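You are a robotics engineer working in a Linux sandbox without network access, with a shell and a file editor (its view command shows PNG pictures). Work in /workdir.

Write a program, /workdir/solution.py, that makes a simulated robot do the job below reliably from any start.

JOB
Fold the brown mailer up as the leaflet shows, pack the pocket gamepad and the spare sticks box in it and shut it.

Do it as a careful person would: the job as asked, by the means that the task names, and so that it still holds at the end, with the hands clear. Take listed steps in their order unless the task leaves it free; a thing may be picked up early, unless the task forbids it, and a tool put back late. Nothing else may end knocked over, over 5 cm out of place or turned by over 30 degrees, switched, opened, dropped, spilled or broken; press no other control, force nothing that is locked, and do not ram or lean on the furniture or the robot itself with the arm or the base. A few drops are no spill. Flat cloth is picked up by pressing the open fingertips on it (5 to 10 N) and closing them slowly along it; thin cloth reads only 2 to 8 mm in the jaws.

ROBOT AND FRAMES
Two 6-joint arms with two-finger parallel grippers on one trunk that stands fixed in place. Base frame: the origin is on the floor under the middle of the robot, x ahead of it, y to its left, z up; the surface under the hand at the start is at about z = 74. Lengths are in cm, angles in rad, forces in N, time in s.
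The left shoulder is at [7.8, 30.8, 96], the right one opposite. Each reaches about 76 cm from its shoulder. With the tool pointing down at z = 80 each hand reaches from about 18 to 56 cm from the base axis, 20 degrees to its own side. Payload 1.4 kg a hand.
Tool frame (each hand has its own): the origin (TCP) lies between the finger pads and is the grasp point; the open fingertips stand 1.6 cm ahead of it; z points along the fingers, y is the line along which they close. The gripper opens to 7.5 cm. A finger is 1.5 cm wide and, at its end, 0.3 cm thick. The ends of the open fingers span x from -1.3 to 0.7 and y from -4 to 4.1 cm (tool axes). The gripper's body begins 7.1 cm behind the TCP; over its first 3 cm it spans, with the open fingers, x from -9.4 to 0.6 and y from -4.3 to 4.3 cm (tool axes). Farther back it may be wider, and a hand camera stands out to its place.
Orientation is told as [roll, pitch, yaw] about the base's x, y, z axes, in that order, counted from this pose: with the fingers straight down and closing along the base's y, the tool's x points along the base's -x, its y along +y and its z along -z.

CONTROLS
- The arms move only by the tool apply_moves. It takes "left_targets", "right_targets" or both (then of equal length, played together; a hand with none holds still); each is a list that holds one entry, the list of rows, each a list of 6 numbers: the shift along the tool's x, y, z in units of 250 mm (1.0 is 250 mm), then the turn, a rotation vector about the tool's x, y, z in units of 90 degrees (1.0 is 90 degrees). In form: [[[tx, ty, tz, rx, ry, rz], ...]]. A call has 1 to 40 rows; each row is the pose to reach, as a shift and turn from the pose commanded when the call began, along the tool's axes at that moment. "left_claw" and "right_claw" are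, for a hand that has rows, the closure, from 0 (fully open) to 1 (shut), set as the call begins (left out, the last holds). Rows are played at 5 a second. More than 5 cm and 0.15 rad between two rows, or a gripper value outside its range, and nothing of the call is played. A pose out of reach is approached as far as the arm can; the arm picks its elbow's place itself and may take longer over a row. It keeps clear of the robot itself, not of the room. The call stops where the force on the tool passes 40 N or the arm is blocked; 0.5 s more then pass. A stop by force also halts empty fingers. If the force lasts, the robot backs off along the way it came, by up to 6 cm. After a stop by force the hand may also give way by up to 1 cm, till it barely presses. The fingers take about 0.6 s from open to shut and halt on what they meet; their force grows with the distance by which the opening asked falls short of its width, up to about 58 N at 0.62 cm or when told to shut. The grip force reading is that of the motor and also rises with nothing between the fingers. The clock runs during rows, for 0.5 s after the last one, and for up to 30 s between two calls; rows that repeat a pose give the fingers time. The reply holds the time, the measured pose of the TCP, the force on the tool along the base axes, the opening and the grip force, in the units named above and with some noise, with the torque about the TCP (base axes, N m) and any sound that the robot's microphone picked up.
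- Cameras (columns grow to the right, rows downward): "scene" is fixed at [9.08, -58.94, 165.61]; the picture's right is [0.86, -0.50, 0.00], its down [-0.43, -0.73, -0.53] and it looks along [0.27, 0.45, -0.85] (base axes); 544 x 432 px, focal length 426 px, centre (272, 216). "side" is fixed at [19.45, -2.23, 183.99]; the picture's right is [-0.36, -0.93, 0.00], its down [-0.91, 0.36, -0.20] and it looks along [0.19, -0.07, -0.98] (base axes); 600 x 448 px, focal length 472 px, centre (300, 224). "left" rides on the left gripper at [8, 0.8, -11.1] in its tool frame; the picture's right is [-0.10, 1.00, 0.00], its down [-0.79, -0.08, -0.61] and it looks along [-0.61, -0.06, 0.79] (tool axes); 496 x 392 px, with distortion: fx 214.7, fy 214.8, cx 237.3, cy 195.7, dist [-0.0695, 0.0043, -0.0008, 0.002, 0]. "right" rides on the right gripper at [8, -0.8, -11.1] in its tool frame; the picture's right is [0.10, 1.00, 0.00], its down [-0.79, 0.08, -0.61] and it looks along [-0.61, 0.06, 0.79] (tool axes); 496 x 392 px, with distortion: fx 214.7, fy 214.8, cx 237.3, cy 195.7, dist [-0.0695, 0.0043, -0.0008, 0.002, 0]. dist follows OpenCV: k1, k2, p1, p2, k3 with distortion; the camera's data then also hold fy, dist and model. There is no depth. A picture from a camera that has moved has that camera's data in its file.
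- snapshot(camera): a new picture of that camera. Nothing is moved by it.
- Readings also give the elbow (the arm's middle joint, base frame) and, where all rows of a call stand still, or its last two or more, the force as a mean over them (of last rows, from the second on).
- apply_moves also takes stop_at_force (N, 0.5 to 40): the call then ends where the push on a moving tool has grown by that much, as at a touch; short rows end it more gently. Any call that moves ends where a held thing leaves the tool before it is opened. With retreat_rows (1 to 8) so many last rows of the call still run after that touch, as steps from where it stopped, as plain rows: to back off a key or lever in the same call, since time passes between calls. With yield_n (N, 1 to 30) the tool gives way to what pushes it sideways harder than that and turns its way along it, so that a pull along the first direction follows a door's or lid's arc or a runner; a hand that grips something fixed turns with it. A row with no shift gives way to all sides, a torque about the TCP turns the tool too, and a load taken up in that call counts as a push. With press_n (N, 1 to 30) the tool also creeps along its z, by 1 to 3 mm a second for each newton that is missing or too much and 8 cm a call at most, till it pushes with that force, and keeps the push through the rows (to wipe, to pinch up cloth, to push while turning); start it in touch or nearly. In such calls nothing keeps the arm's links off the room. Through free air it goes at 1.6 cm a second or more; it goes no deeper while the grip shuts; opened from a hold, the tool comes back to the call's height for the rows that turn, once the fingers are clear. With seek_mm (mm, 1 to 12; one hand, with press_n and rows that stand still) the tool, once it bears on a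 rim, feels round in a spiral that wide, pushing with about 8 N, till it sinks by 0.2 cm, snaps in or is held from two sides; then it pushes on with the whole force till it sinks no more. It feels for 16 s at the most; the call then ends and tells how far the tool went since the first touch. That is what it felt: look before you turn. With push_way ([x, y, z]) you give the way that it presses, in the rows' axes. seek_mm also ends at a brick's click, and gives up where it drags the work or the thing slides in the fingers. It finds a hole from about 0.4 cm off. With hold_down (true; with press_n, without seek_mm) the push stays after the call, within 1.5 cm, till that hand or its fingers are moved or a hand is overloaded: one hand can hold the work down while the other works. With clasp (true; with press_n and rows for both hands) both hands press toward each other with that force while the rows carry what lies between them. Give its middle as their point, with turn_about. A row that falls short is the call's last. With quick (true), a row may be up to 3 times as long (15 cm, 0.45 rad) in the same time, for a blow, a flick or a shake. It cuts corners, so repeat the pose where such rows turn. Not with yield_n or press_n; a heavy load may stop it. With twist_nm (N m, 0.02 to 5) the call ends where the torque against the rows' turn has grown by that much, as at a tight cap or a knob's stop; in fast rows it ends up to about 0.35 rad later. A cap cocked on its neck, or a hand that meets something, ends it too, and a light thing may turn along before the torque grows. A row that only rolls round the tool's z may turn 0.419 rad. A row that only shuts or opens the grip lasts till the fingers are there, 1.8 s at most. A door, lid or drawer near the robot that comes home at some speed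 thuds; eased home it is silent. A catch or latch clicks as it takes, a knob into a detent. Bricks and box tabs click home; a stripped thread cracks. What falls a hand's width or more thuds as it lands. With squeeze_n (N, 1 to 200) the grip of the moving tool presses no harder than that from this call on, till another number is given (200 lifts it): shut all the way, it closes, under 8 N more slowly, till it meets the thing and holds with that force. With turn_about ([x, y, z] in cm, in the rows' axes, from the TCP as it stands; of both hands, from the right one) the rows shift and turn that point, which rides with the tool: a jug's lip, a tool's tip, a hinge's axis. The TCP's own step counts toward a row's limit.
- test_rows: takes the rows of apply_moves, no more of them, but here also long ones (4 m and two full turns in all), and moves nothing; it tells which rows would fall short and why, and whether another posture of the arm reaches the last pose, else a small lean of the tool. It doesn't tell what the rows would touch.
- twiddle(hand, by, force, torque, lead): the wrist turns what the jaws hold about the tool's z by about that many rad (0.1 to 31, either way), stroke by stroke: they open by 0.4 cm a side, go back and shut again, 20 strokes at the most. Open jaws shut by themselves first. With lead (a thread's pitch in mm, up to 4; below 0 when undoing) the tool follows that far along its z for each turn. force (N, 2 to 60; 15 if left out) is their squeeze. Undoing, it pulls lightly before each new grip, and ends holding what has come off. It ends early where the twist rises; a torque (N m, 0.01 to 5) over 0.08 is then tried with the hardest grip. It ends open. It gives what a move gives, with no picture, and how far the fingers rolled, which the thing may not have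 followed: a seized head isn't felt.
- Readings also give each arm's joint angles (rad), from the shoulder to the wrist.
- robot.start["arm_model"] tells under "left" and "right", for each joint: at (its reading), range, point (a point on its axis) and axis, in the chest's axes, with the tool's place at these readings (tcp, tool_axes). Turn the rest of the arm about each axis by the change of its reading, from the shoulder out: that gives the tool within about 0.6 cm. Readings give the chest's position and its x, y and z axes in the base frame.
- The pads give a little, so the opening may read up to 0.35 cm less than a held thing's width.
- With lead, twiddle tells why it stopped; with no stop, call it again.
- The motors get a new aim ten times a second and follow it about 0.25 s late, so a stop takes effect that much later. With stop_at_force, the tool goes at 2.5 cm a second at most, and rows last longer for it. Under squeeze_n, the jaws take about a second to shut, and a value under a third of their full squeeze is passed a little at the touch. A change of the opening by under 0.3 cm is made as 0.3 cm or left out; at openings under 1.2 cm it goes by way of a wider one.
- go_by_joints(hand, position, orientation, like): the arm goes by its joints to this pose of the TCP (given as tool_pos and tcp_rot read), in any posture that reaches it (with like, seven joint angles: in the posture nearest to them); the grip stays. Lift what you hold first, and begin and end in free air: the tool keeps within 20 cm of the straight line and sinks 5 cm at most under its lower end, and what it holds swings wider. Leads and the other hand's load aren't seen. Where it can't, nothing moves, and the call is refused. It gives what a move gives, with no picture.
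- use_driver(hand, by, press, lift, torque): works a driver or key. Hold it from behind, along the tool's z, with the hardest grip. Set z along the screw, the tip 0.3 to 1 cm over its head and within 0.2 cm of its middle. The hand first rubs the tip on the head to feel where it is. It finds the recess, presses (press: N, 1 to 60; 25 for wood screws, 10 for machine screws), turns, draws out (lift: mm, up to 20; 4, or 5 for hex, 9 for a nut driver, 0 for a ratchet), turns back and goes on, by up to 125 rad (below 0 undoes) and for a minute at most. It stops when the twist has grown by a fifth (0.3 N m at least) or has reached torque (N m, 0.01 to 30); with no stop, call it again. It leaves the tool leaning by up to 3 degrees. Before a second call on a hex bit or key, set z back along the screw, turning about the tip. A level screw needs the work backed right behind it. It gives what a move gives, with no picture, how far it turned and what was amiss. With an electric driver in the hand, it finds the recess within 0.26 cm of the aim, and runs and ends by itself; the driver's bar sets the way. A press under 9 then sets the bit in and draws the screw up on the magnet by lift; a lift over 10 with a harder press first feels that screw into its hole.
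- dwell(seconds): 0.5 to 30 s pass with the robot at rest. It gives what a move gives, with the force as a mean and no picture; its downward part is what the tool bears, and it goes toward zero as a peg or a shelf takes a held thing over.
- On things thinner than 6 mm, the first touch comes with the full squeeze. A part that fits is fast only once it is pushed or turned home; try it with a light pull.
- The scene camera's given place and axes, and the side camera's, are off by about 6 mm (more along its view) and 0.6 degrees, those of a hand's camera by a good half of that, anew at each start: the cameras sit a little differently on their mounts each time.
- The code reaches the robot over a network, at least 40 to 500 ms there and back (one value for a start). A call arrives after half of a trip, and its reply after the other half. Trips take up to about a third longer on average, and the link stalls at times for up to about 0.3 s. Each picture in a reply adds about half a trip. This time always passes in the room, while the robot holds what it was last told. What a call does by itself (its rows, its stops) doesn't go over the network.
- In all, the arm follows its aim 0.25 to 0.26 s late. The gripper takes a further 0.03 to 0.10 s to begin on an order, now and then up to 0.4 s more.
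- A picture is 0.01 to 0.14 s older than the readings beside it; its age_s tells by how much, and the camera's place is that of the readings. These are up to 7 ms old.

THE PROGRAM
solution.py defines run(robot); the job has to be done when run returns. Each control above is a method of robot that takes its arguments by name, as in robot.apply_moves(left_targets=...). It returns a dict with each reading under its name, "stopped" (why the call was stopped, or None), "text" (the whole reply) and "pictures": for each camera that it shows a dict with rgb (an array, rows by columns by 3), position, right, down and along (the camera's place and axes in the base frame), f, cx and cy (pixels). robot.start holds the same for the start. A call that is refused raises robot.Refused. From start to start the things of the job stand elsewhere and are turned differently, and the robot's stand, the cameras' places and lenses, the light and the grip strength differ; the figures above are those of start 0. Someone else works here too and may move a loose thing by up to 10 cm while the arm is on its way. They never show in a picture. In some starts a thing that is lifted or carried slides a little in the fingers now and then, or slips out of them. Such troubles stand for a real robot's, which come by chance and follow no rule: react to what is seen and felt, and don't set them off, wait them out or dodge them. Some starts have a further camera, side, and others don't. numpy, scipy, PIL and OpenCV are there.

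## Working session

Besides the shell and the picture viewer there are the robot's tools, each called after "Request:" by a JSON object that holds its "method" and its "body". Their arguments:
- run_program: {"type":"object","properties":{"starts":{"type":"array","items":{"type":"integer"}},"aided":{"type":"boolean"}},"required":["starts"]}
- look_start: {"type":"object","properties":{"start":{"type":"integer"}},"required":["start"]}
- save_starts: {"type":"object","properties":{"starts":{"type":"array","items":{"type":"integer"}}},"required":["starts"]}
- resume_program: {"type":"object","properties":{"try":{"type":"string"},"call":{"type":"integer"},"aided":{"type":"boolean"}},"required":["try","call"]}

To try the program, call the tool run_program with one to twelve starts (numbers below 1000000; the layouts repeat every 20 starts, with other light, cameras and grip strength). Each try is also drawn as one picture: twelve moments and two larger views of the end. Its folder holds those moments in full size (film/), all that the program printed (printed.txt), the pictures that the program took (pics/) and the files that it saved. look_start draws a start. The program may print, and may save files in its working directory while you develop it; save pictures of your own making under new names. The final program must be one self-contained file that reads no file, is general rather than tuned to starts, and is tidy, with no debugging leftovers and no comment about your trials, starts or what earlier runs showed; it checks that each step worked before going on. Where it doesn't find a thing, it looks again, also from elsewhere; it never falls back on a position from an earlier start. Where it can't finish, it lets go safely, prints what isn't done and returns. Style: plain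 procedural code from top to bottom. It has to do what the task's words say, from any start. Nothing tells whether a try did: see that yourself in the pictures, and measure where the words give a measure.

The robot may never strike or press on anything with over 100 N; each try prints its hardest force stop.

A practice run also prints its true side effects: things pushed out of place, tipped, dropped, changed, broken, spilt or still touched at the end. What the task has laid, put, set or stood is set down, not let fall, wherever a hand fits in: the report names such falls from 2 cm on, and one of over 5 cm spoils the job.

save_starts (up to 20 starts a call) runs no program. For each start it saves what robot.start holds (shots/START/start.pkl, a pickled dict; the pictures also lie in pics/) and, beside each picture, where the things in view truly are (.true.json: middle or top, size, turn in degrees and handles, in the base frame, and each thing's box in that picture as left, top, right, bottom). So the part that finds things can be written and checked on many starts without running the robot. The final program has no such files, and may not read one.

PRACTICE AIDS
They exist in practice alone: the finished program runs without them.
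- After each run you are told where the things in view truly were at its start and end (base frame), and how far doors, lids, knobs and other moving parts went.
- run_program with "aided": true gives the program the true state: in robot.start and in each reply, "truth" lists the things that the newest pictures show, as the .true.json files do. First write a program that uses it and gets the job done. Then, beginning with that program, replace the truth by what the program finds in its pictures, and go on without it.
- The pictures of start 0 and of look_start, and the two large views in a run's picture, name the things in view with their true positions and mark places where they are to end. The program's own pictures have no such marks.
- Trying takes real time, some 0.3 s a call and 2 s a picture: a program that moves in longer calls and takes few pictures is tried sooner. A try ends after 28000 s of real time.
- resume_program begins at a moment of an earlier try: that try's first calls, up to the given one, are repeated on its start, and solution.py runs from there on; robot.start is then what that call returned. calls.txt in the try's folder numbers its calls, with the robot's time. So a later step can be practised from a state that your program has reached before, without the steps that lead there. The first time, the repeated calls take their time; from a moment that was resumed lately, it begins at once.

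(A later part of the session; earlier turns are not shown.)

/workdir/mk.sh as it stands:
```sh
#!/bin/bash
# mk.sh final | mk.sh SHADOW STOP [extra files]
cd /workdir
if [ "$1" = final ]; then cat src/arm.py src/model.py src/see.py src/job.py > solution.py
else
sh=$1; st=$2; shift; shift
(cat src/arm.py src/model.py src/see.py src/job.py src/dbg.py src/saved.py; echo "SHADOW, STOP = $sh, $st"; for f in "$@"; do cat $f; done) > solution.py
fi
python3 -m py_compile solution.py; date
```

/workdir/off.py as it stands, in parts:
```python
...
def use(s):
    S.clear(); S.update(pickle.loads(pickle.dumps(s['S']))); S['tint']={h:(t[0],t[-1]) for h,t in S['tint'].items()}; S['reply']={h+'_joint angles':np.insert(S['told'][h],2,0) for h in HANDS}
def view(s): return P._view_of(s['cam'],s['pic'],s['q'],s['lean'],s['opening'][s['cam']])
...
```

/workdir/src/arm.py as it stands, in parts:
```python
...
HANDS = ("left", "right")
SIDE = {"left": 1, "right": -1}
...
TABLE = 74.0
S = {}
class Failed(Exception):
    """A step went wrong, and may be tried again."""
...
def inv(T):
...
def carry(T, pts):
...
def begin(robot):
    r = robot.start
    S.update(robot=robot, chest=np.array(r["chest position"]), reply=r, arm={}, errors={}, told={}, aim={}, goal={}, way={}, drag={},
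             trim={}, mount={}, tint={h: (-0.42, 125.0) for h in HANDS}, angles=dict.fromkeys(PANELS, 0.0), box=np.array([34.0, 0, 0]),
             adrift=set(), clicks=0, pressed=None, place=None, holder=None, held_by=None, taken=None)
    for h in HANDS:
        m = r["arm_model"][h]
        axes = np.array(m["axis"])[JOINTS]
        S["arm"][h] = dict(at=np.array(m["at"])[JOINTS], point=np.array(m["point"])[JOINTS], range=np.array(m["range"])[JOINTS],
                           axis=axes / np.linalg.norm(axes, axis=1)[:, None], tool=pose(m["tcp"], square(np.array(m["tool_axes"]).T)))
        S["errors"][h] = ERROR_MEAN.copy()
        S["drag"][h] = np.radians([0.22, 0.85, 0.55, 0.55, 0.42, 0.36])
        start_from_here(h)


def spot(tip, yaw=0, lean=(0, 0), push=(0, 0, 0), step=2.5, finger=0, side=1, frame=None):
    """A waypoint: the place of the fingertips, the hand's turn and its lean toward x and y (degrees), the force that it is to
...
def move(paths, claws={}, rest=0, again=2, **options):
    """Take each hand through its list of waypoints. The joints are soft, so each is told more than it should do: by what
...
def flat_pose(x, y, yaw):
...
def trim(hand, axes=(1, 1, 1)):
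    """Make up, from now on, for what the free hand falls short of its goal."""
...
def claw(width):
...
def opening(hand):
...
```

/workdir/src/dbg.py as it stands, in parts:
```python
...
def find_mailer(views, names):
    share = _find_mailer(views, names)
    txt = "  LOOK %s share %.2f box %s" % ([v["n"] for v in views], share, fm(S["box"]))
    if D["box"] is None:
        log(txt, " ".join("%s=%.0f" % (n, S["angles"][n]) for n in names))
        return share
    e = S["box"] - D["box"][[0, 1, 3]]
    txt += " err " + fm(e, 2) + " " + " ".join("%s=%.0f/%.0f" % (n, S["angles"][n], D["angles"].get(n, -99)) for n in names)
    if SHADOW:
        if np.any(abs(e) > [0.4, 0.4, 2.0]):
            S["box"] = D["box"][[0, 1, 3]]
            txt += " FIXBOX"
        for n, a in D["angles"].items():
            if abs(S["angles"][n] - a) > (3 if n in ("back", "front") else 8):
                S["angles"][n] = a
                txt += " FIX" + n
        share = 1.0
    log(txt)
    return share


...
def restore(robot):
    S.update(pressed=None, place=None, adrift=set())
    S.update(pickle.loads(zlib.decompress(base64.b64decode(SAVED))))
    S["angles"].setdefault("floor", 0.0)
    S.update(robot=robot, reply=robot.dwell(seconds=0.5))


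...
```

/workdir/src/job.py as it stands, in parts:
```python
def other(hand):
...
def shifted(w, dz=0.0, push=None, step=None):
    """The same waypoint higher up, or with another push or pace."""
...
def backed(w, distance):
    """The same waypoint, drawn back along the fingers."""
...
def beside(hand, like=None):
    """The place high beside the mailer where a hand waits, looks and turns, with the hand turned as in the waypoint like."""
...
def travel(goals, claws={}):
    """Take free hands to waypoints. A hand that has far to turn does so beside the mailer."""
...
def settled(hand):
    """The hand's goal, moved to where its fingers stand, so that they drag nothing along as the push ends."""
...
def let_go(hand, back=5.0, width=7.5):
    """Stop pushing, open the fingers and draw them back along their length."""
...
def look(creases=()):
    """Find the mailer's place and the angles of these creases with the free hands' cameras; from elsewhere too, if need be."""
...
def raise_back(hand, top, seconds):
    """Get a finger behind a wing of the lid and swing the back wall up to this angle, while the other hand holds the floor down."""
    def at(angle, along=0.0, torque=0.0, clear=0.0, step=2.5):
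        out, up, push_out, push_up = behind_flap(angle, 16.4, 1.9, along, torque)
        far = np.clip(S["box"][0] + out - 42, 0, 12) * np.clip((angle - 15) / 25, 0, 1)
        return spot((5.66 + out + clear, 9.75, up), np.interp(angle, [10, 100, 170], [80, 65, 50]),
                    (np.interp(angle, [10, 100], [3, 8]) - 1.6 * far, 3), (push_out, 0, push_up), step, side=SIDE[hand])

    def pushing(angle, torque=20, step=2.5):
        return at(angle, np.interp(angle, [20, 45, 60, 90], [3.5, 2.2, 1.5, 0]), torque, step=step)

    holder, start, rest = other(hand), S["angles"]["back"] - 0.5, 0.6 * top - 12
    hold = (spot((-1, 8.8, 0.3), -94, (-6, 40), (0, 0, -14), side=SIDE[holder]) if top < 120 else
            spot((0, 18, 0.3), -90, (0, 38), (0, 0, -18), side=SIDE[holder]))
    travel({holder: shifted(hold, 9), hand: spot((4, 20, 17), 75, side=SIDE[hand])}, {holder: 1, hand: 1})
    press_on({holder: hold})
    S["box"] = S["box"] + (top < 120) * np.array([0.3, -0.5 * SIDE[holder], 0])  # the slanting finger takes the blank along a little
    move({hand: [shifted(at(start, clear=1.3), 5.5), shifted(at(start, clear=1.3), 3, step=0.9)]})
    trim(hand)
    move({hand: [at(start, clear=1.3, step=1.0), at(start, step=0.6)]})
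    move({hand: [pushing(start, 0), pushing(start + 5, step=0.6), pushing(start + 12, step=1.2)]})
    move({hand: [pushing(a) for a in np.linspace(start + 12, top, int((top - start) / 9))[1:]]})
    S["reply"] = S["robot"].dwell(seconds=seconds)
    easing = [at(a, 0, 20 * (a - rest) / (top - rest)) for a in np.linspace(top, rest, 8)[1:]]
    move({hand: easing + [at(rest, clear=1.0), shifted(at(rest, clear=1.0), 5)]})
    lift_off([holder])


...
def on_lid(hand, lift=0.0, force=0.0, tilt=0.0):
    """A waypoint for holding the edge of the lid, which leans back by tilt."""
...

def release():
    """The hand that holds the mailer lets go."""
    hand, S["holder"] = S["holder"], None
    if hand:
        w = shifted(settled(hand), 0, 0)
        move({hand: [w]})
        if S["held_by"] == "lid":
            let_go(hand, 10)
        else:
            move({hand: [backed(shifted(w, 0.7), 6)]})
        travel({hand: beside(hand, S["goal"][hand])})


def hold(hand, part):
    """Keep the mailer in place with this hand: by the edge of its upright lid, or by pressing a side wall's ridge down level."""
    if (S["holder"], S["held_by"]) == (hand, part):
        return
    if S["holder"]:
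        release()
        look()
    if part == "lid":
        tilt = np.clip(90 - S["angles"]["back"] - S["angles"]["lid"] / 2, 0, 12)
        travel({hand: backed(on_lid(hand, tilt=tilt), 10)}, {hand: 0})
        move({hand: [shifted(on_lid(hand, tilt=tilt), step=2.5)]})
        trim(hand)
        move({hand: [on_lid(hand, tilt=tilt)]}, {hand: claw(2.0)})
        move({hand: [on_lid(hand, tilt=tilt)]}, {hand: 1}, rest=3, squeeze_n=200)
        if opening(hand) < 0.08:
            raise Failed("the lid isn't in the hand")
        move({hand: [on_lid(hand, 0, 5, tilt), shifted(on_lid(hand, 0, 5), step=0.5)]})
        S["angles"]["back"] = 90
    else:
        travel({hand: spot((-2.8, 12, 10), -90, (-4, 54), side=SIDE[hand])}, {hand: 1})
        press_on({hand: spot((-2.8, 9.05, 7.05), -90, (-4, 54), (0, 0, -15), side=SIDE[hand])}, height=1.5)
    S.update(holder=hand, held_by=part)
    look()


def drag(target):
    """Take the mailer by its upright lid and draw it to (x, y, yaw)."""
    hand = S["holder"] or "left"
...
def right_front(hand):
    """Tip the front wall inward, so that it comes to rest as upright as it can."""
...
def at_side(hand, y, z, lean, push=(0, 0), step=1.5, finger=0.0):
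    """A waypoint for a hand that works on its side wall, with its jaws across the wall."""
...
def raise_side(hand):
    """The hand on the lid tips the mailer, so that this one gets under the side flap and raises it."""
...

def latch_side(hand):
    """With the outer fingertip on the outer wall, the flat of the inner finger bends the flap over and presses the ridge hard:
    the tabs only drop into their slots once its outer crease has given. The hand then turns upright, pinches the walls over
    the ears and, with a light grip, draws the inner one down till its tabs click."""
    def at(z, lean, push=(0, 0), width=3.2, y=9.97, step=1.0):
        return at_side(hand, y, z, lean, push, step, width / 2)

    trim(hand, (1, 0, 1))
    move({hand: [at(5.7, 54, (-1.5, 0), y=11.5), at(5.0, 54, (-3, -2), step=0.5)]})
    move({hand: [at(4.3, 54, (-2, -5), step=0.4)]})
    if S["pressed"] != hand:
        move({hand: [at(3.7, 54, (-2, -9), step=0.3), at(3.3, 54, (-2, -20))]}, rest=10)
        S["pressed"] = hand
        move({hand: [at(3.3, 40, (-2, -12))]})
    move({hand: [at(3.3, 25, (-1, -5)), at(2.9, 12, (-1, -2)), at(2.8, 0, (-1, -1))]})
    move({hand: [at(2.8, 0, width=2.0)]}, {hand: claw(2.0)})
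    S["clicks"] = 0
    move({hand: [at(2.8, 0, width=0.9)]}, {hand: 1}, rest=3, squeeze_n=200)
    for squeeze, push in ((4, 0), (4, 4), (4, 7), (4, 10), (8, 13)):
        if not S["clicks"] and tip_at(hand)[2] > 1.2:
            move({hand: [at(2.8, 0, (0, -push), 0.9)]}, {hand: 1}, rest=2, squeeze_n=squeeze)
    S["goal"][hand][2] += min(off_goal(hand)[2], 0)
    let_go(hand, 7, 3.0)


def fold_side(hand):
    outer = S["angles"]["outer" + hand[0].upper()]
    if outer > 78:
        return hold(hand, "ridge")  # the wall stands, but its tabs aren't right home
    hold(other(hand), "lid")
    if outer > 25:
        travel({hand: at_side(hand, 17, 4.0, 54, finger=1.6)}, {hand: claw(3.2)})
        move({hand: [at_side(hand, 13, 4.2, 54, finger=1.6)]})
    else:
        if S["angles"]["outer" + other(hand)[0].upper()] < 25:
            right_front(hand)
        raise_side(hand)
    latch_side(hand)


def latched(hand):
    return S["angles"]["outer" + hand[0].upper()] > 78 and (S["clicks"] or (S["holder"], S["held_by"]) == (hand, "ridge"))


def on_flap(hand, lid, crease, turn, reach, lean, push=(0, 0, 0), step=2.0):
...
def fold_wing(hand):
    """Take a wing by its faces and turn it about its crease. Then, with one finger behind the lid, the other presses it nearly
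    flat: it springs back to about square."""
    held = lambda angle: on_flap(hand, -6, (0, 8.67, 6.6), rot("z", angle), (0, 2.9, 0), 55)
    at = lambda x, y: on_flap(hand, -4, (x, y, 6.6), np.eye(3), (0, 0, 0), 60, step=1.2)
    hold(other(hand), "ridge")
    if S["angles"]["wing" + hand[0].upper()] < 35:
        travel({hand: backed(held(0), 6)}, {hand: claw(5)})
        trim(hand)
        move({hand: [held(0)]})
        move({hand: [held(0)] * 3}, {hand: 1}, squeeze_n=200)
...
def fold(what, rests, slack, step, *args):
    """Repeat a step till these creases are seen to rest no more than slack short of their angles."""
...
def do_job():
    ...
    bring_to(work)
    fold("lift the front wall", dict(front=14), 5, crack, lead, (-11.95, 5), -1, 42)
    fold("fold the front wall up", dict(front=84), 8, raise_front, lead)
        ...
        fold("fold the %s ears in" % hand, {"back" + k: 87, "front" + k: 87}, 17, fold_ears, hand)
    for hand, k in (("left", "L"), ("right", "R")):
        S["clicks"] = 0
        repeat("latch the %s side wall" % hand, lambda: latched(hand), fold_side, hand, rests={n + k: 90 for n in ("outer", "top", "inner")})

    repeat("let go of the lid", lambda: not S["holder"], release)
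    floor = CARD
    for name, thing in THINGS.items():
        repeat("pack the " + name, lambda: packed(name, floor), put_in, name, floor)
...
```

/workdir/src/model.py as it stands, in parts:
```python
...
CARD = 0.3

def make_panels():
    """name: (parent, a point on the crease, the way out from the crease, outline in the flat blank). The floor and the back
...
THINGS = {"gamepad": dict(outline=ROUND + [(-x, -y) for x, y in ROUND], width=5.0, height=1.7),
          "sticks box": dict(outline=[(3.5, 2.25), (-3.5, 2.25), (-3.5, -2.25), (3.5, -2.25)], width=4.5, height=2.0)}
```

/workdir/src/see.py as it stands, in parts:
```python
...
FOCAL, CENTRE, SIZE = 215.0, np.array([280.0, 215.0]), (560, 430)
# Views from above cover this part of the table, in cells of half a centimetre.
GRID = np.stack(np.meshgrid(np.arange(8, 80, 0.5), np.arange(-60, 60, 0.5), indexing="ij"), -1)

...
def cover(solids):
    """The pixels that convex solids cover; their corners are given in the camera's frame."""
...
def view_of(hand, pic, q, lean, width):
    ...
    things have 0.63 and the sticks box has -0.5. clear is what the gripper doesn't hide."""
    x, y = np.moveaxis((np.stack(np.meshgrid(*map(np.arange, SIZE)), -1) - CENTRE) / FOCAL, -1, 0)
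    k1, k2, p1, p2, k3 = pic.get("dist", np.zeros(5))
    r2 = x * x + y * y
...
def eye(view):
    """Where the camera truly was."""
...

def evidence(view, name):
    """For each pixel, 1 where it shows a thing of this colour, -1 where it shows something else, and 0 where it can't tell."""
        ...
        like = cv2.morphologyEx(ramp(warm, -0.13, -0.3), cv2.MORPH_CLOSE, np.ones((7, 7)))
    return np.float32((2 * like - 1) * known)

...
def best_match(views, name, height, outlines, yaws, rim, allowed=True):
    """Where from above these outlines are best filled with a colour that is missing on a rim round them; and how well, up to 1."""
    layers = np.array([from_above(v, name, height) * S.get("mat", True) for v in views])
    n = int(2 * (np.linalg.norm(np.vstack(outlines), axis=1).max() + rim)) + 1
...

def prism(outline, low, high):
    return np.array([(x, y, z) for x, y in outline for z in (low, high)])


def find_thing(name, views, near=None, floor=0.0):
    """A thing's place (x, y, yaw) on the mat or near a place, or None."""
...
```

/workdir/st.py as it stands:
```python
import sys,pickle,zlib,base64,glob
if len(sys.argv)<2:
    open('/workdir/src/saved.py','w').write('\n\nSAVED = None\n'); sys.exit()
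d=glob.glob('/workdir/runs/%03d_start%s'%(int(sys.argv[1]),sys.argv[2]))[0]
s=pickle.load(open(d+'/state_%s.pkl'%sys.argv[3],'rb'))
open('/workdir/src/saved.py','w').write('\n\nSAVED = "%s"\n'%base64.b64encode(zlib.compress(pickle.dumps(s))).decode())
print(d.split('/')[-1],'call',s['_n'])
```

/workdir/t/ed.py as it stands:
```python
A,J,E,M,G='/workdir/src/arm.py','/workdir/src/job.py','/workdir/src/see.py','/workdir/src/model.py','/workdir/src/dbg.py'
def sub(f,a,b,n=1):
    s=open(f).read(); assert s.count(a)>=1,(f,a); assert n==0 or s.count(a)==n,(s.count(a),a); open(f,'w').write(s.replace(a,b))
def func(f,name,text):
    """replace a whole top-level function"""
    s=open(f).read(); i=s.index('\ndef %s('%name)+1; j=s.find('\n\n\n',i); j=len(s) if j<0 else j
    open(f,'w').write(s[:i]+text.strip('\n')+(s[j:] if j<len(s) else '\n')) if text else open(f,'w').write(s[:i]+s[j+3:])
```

View /workdir/t/a.png

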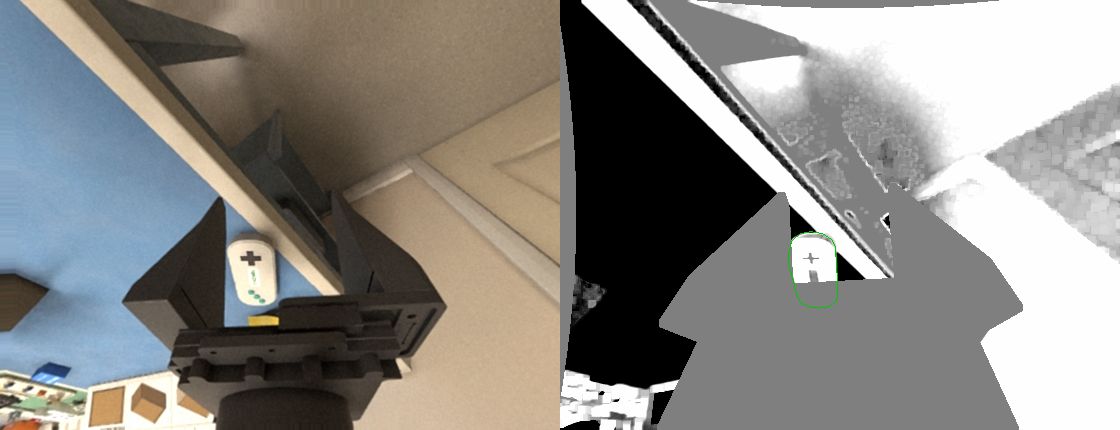

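```bash
cd /workdir && cat > t/e1.py <<'E'
exec(open('/workdir/t/ed.py').read())
# vision
sub(E,'''GRID = np.stack(''','''GRID = np.stack(''')
sub(E,'''# Views from above cover''','''RAYS = np.dstack([(np.stack(np.meshgrid(*map(np.arange, SIZE)), -1) - CENTRE) / FOCAL, np.ones(SIZE[::-1])])
# Views from above cover''')
sub(E,'''    x, y = np.moveaxis((np.stack(np.meshgrid(*map(np.arange, SIZE)), -1) - CENTRE) / FOCAL, -1, 0)
''','''    x, y = RAYS[..., 0], RAYS[..., 1]
''')
sub(E,'''def evidence(view, name):''','''def on_mat(view):
    """The pixels that look down on the mat."""
    camera = eye(view)
    rays = RAYS @ camera[:3, :3].T
    hits = camera[:2, 3] + rays[..., :2] * (TABLE - camera[2, 3]) / np.minimum(rays[..., 2:], -1e-3)
    return np.all((hits > GRID[S["mat"]].min(0) - 0.5) & (hits < GRID[S["mat"]].max(0) + 0.5), -1)


def evidence(view, name):''')
sub(E,'''    return np.float32((2 * like - 1) * known)''','''    if name in THINGS:
        known = known * on_mat(view)
    elif S["loaded"]:
        known = known * (1 - cover([carry(inv(eye(view)) @ flat_pose(*S["box"]), LOAD)]))
    return np.float32((2 * like - 1) * known)''')
sub(E,''' * S.get("mat", True) for v in views]''',''' for v in views]''')
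sub(E,'''def prism(outline, low, high):
    return np.array([(x, y, z) for x, y in outline for z in (low, high)])


''','')
sub(M,'''def make_panels():''','''def prism(outline, low, high):
    return np.array([(x, y, z) for x, y in outline for z in (low, high)])


def make_panels():''')
open(M,'a').write('''LOAD = prism([(x, y) for x in (-2.5, 4.5) for y in (-7, 7)], 1.0, 4.3)  # where they lie in the mailer
''')
sub(A,'''clicks=0, pressed=None,''','''clicks=0, pressed=None, loaded=False,''')
sub(G,'S.update(pressed=None, place=None,','S.update(pressed=None, loaded=False, place=None,')
# job
sub(J,'''        far = np.clip(S["box"][0] + out - 42, 0, 12) * np.clip((angle - 15) / 25, 0, 1)
        return spot((5.66 + out + clear, 9.75, up), np.interp(angle, [10, 100, 170], [80, 65, 50]),
                    (np.interp(angle, [10, 100], [3, 8]) - 1.6 * far, 3), (push_out, 0, push_up), step, side=SIDE[hand])
''','''        far = np.clip(np.linalg.norm(spot((5.66 + out, 9.75, 0), side=SIDE[hand])[:2] - (6, 30 * SIDE[hand])) - 45, 0, 12)
        lean = np.interp(angle, [10, 100], [3, 8]) - far * np.interp(angle, [15, 38], [0, 2]), 3 + 2 * far
        return spot((5.66 + out + clear, 9.75, up), np.interp(angle, [10, 100, 170], [80, 65, 50]), lean, (push_out, 0, push_up), step,
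                    side=SIDE[hand])
''')
sub(J,'''spot((-1, 8.8, 0.3), -94, (-6, 40), (0, 0, -14), side=SIDE[holder]) if''','''spot((0, 10.7, 0.3), 70, (4, 25), (0, 0, -15), side=SIDE[holder]) if''')
sub(J,'''    S["box"] = S["box"] + (top < 120) * np.array([0.3, -0.5 * SIDE[holder], 0])  # the slanting finger takes the blank along a little
''','')
func(J,'release','''
def release():
    """The hand that holds the mailer lets go."""
    hand, S["holder"] = S["holder"], None
    if hand:
        move({hand: [shifted(settled(hand), 0, 0)]})
        let_go(hand, *{"lid": (10, 7.5), "front": (7, 3.0)}[S["held_by"]])
        travel({hand: beside(hand, S["goal"][hand])})
''')
func(J,'hold','''
def hold(hand, part):
    """Keep the mailer in place with this hand, by the edge of its upright lid or of its front wall."""
    if (S["holder"], S["held_by"]) == (hand, part):
        return
    if S["holder"]:
        release()
        look()
    if part == "lid":
        tilt = np.clip(90 - S["angles"]["back"] - S["angles"]["lid"] / 2, 0, 12)
        grip, width, way_in = on_lid(hand, tilt=tilt), 7.5, 10
        bearing = [on_lid(hand, 0, 5, tilt), shifted(on_lid(hand, 0, 5), step=0.5)]
    else:
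        grip, width, way_in = spot((-5.7, 5.3, 4.9), -90, (-2, 48), side=SIDE[hand]), 3.5, 7
        bearing = [shifted(grip, 0, (0, 0, -8))]
    travel({hand: backed(grip, way_in)}, {hand: claw(width)})
    move({hand: [shifted(grip, step=2.0)]})
    trim(hand)
    move({hand: [grip]}, {hand: claw(2.0)})
    move({hand: [grip]}, {hand: 1}, rest=3, squeeze_n=200)
    if not 0.08 < opening(hand) < 0.5:
        raise Failed("the hand hasn't got the card")
    move({hand: bearing})
    S["angles"]["back"] = 90
    S.update(holder=hand, held_by=part)
    look()
''')
func(J,'fold_side','''
def fold_side(hand):
    outer = S["angles"]["outer" + hand[0].upper()]
    hold(other(hand), "lid")
    if outer > 25:
        travel({hand: at_side(hand, 17, 4.4, 54, finger=1.6)}, {hand: claw(3.2)})
        move({hand: [at_side(hand, 13, 4.6, 54, finger=1.6)]})
    else:
        if S["angles"]["outer" + other(hand)[0].upper()] < 25:
            right_front(hand)
        raise_side(hand)
    latch_side(hand, S["pressed"] != hand or outer > 78)
    S["clicks"] += outer > 78  # a wall that stood already and has been pressed home again may have nothing left to click
''')
sub(J,'def latch_side(hand):','def latch_side(hand, hard):')
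sub(J,'    if S["pressed"] != hand:\n','    if hard:\n')
func(J,'latched','''
def latched(hand):
    return S["angles"]["outer" + hand[0].upper()] > 78 and S["clicks"]
''')
sub(J,'hold(other(hand), "ridge")','hold(other(hand), "front")',3)
sub(J,'''    fold("lift the front wall", dict(front=14), 5, crack, lead, (-11.95, 5), -1, 42)''','''    fold("lift the front wall", dict(front=25), 5, crack, lead, (-11.95, 5), -1, 42)''')
sub(J,'''fold_side, hand, rests={n + k: 90 for n in ("outer", "top", "inner")})''','''fold_side, hand,
               rests=dict.fromkeys(("front", "outer" + k, "top" + k, "inner" + k), 90))''')
sub(J,'''    floor = CARD
    for name''','''    S["loaded"], floor = True, CARD
    for name''')
sub(J,'''    for hand, k in (("left", "L"), ("right", "R")):
        fold("fold the lid's %s wing" % hand, {"wing" + k: 92}, 14, fold_wing, hand)
    fold("fold the tuck", dict(tuck=59, lid=-17), 20, fold_tuck, "right")
    fold("shut the lid", dict(lid=91, tuck=90), 6, shut_lid, "right")''','''    lead = HANDS[int(S["box"][1] < 0)]
    for hand in (other(lead), lead):
        fold("fold the lid's %s wing" % hand, {"wing" + hand[0].upper(): 92}, 14, fold_wing, hand)
    fold("fold the tuck", dict(tuck=59, lid=-17), 20, fold_tuck, lead)
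    fold("shut the lid", dict(lid=91, tuck=90), 6, shut_lid, lead)''')
E
python3 t/e1.py && sed -i 's/S.clear(); S.update(pickle/S.clear(); S["loaded"]=False; S.update(pickle/' off.py && ./mk.sh 0 99 && for w in 38,-5,0 38,5,0 39.3,-0.1,4 36.8,0.1,-4; do W=$w python3 mock.py 6 raise_back,hold,release,fold_wing,fold_tuck,shut_lid,fold_side; done
```

```text
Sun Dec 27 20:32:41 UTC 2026
set gamepad [ 49.4  23.7 -87. ] -> [ 39.2  -4.3 -90. ]
set sticks box [  54.7  -34.4 -104. ] -> [39.2 -5.7 90. ]
layout 6 mock: time 669 calls 304
  NEAR let_go:744<release:1050<shut_lid:1263 cmd arms 1.4 plate f2+1
  NEAR travel:719<release:1051<shut_lid:1263 right card 0.4 plate tuck
set gamepad [ 49.4  23.7 -87. ] -> [ 39.2   5.7 -90. ]
set sticks box [  54.7  -34.4 -104. ] -> [39.2  4.3 90. ]
layout 6 mock: time 670 calls 304
  NEAR let_go:744<release:1050<shut_lid:1263 cmd arms 1.4 f2-1 plate
  NEAR raise_back:1008 left gamepad 0.9 f0+1
  NEAR raise_back:1009 left gamepad 0.9 f0+1
  NEAR release:1049<shut_lid:1263 cmd arms 1.4 f2-1 plate
  NEAR travel:719<release:1051<shut_lid:1263 left card 0.4 plate tuck
set gamepad [ 49.4  23.7 -87. ] -> [ 40.4   0.7 -86. ]
set sticks box [  54.7  -34.4 -104. ] -> [40.5 -0.7 94. ]
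layout 6 mock: time 671 calls 304
  NEAR travel:719<release:1051<shut_lid:1263 right card 0.7 plate tuck
set gamepad [ 49.4  23.7 -87. ] -> [ 38.    0.7 -94. ]
set sticks box [  54.7  -34.4 -104. ] -> [37.9 -0.7 86. ]
layout 6 mock: time 669 calls 304
  NEAR latch_side:1161<fold_side:1185 right trunk 0.6 camr
  NEAR latch_side:1170<fold_side:1185 right trunk 0.6 camr
  NEAR travel:719<release:1051<shut_lid:1263 left card 0.5 plate tuck
```

```bash
cd /workdir && python3 - <<'E'
exec(open('/workdir/t/ed.py').read())
sub(J,'spot((-5.7, 5.3, 4.9), -90, (-2, 48)','spot((-5.7, 5.3, 5.1), -90, (-3, 53)')
sub(J,'"front": (7, 3.0)','"front": (7, 2.2)')
E
./mk.sh 0 99 && for w in 38,-5,0 38,5,0 39.3,-0.1,4 ; do W=$w python3 mock.py 6 hold,release,fold_wing,fold_tuck,shut_lid | grep NEAR; done; python3 st.py; ./mk.sh 0 99
```

```text
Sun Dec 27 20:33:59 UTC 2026
  NEAR travel:719<release:1051<shut_lid:1263 right card 0.4 plate tuck
  NEAR travel:719<release:1051<shut_lid:1263 left card 0.4 plate tuck
  NEAR travel:719<release:1051<shut_lid:1263 right card 0.7 plate tuck
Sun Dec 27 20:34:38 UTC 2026
```

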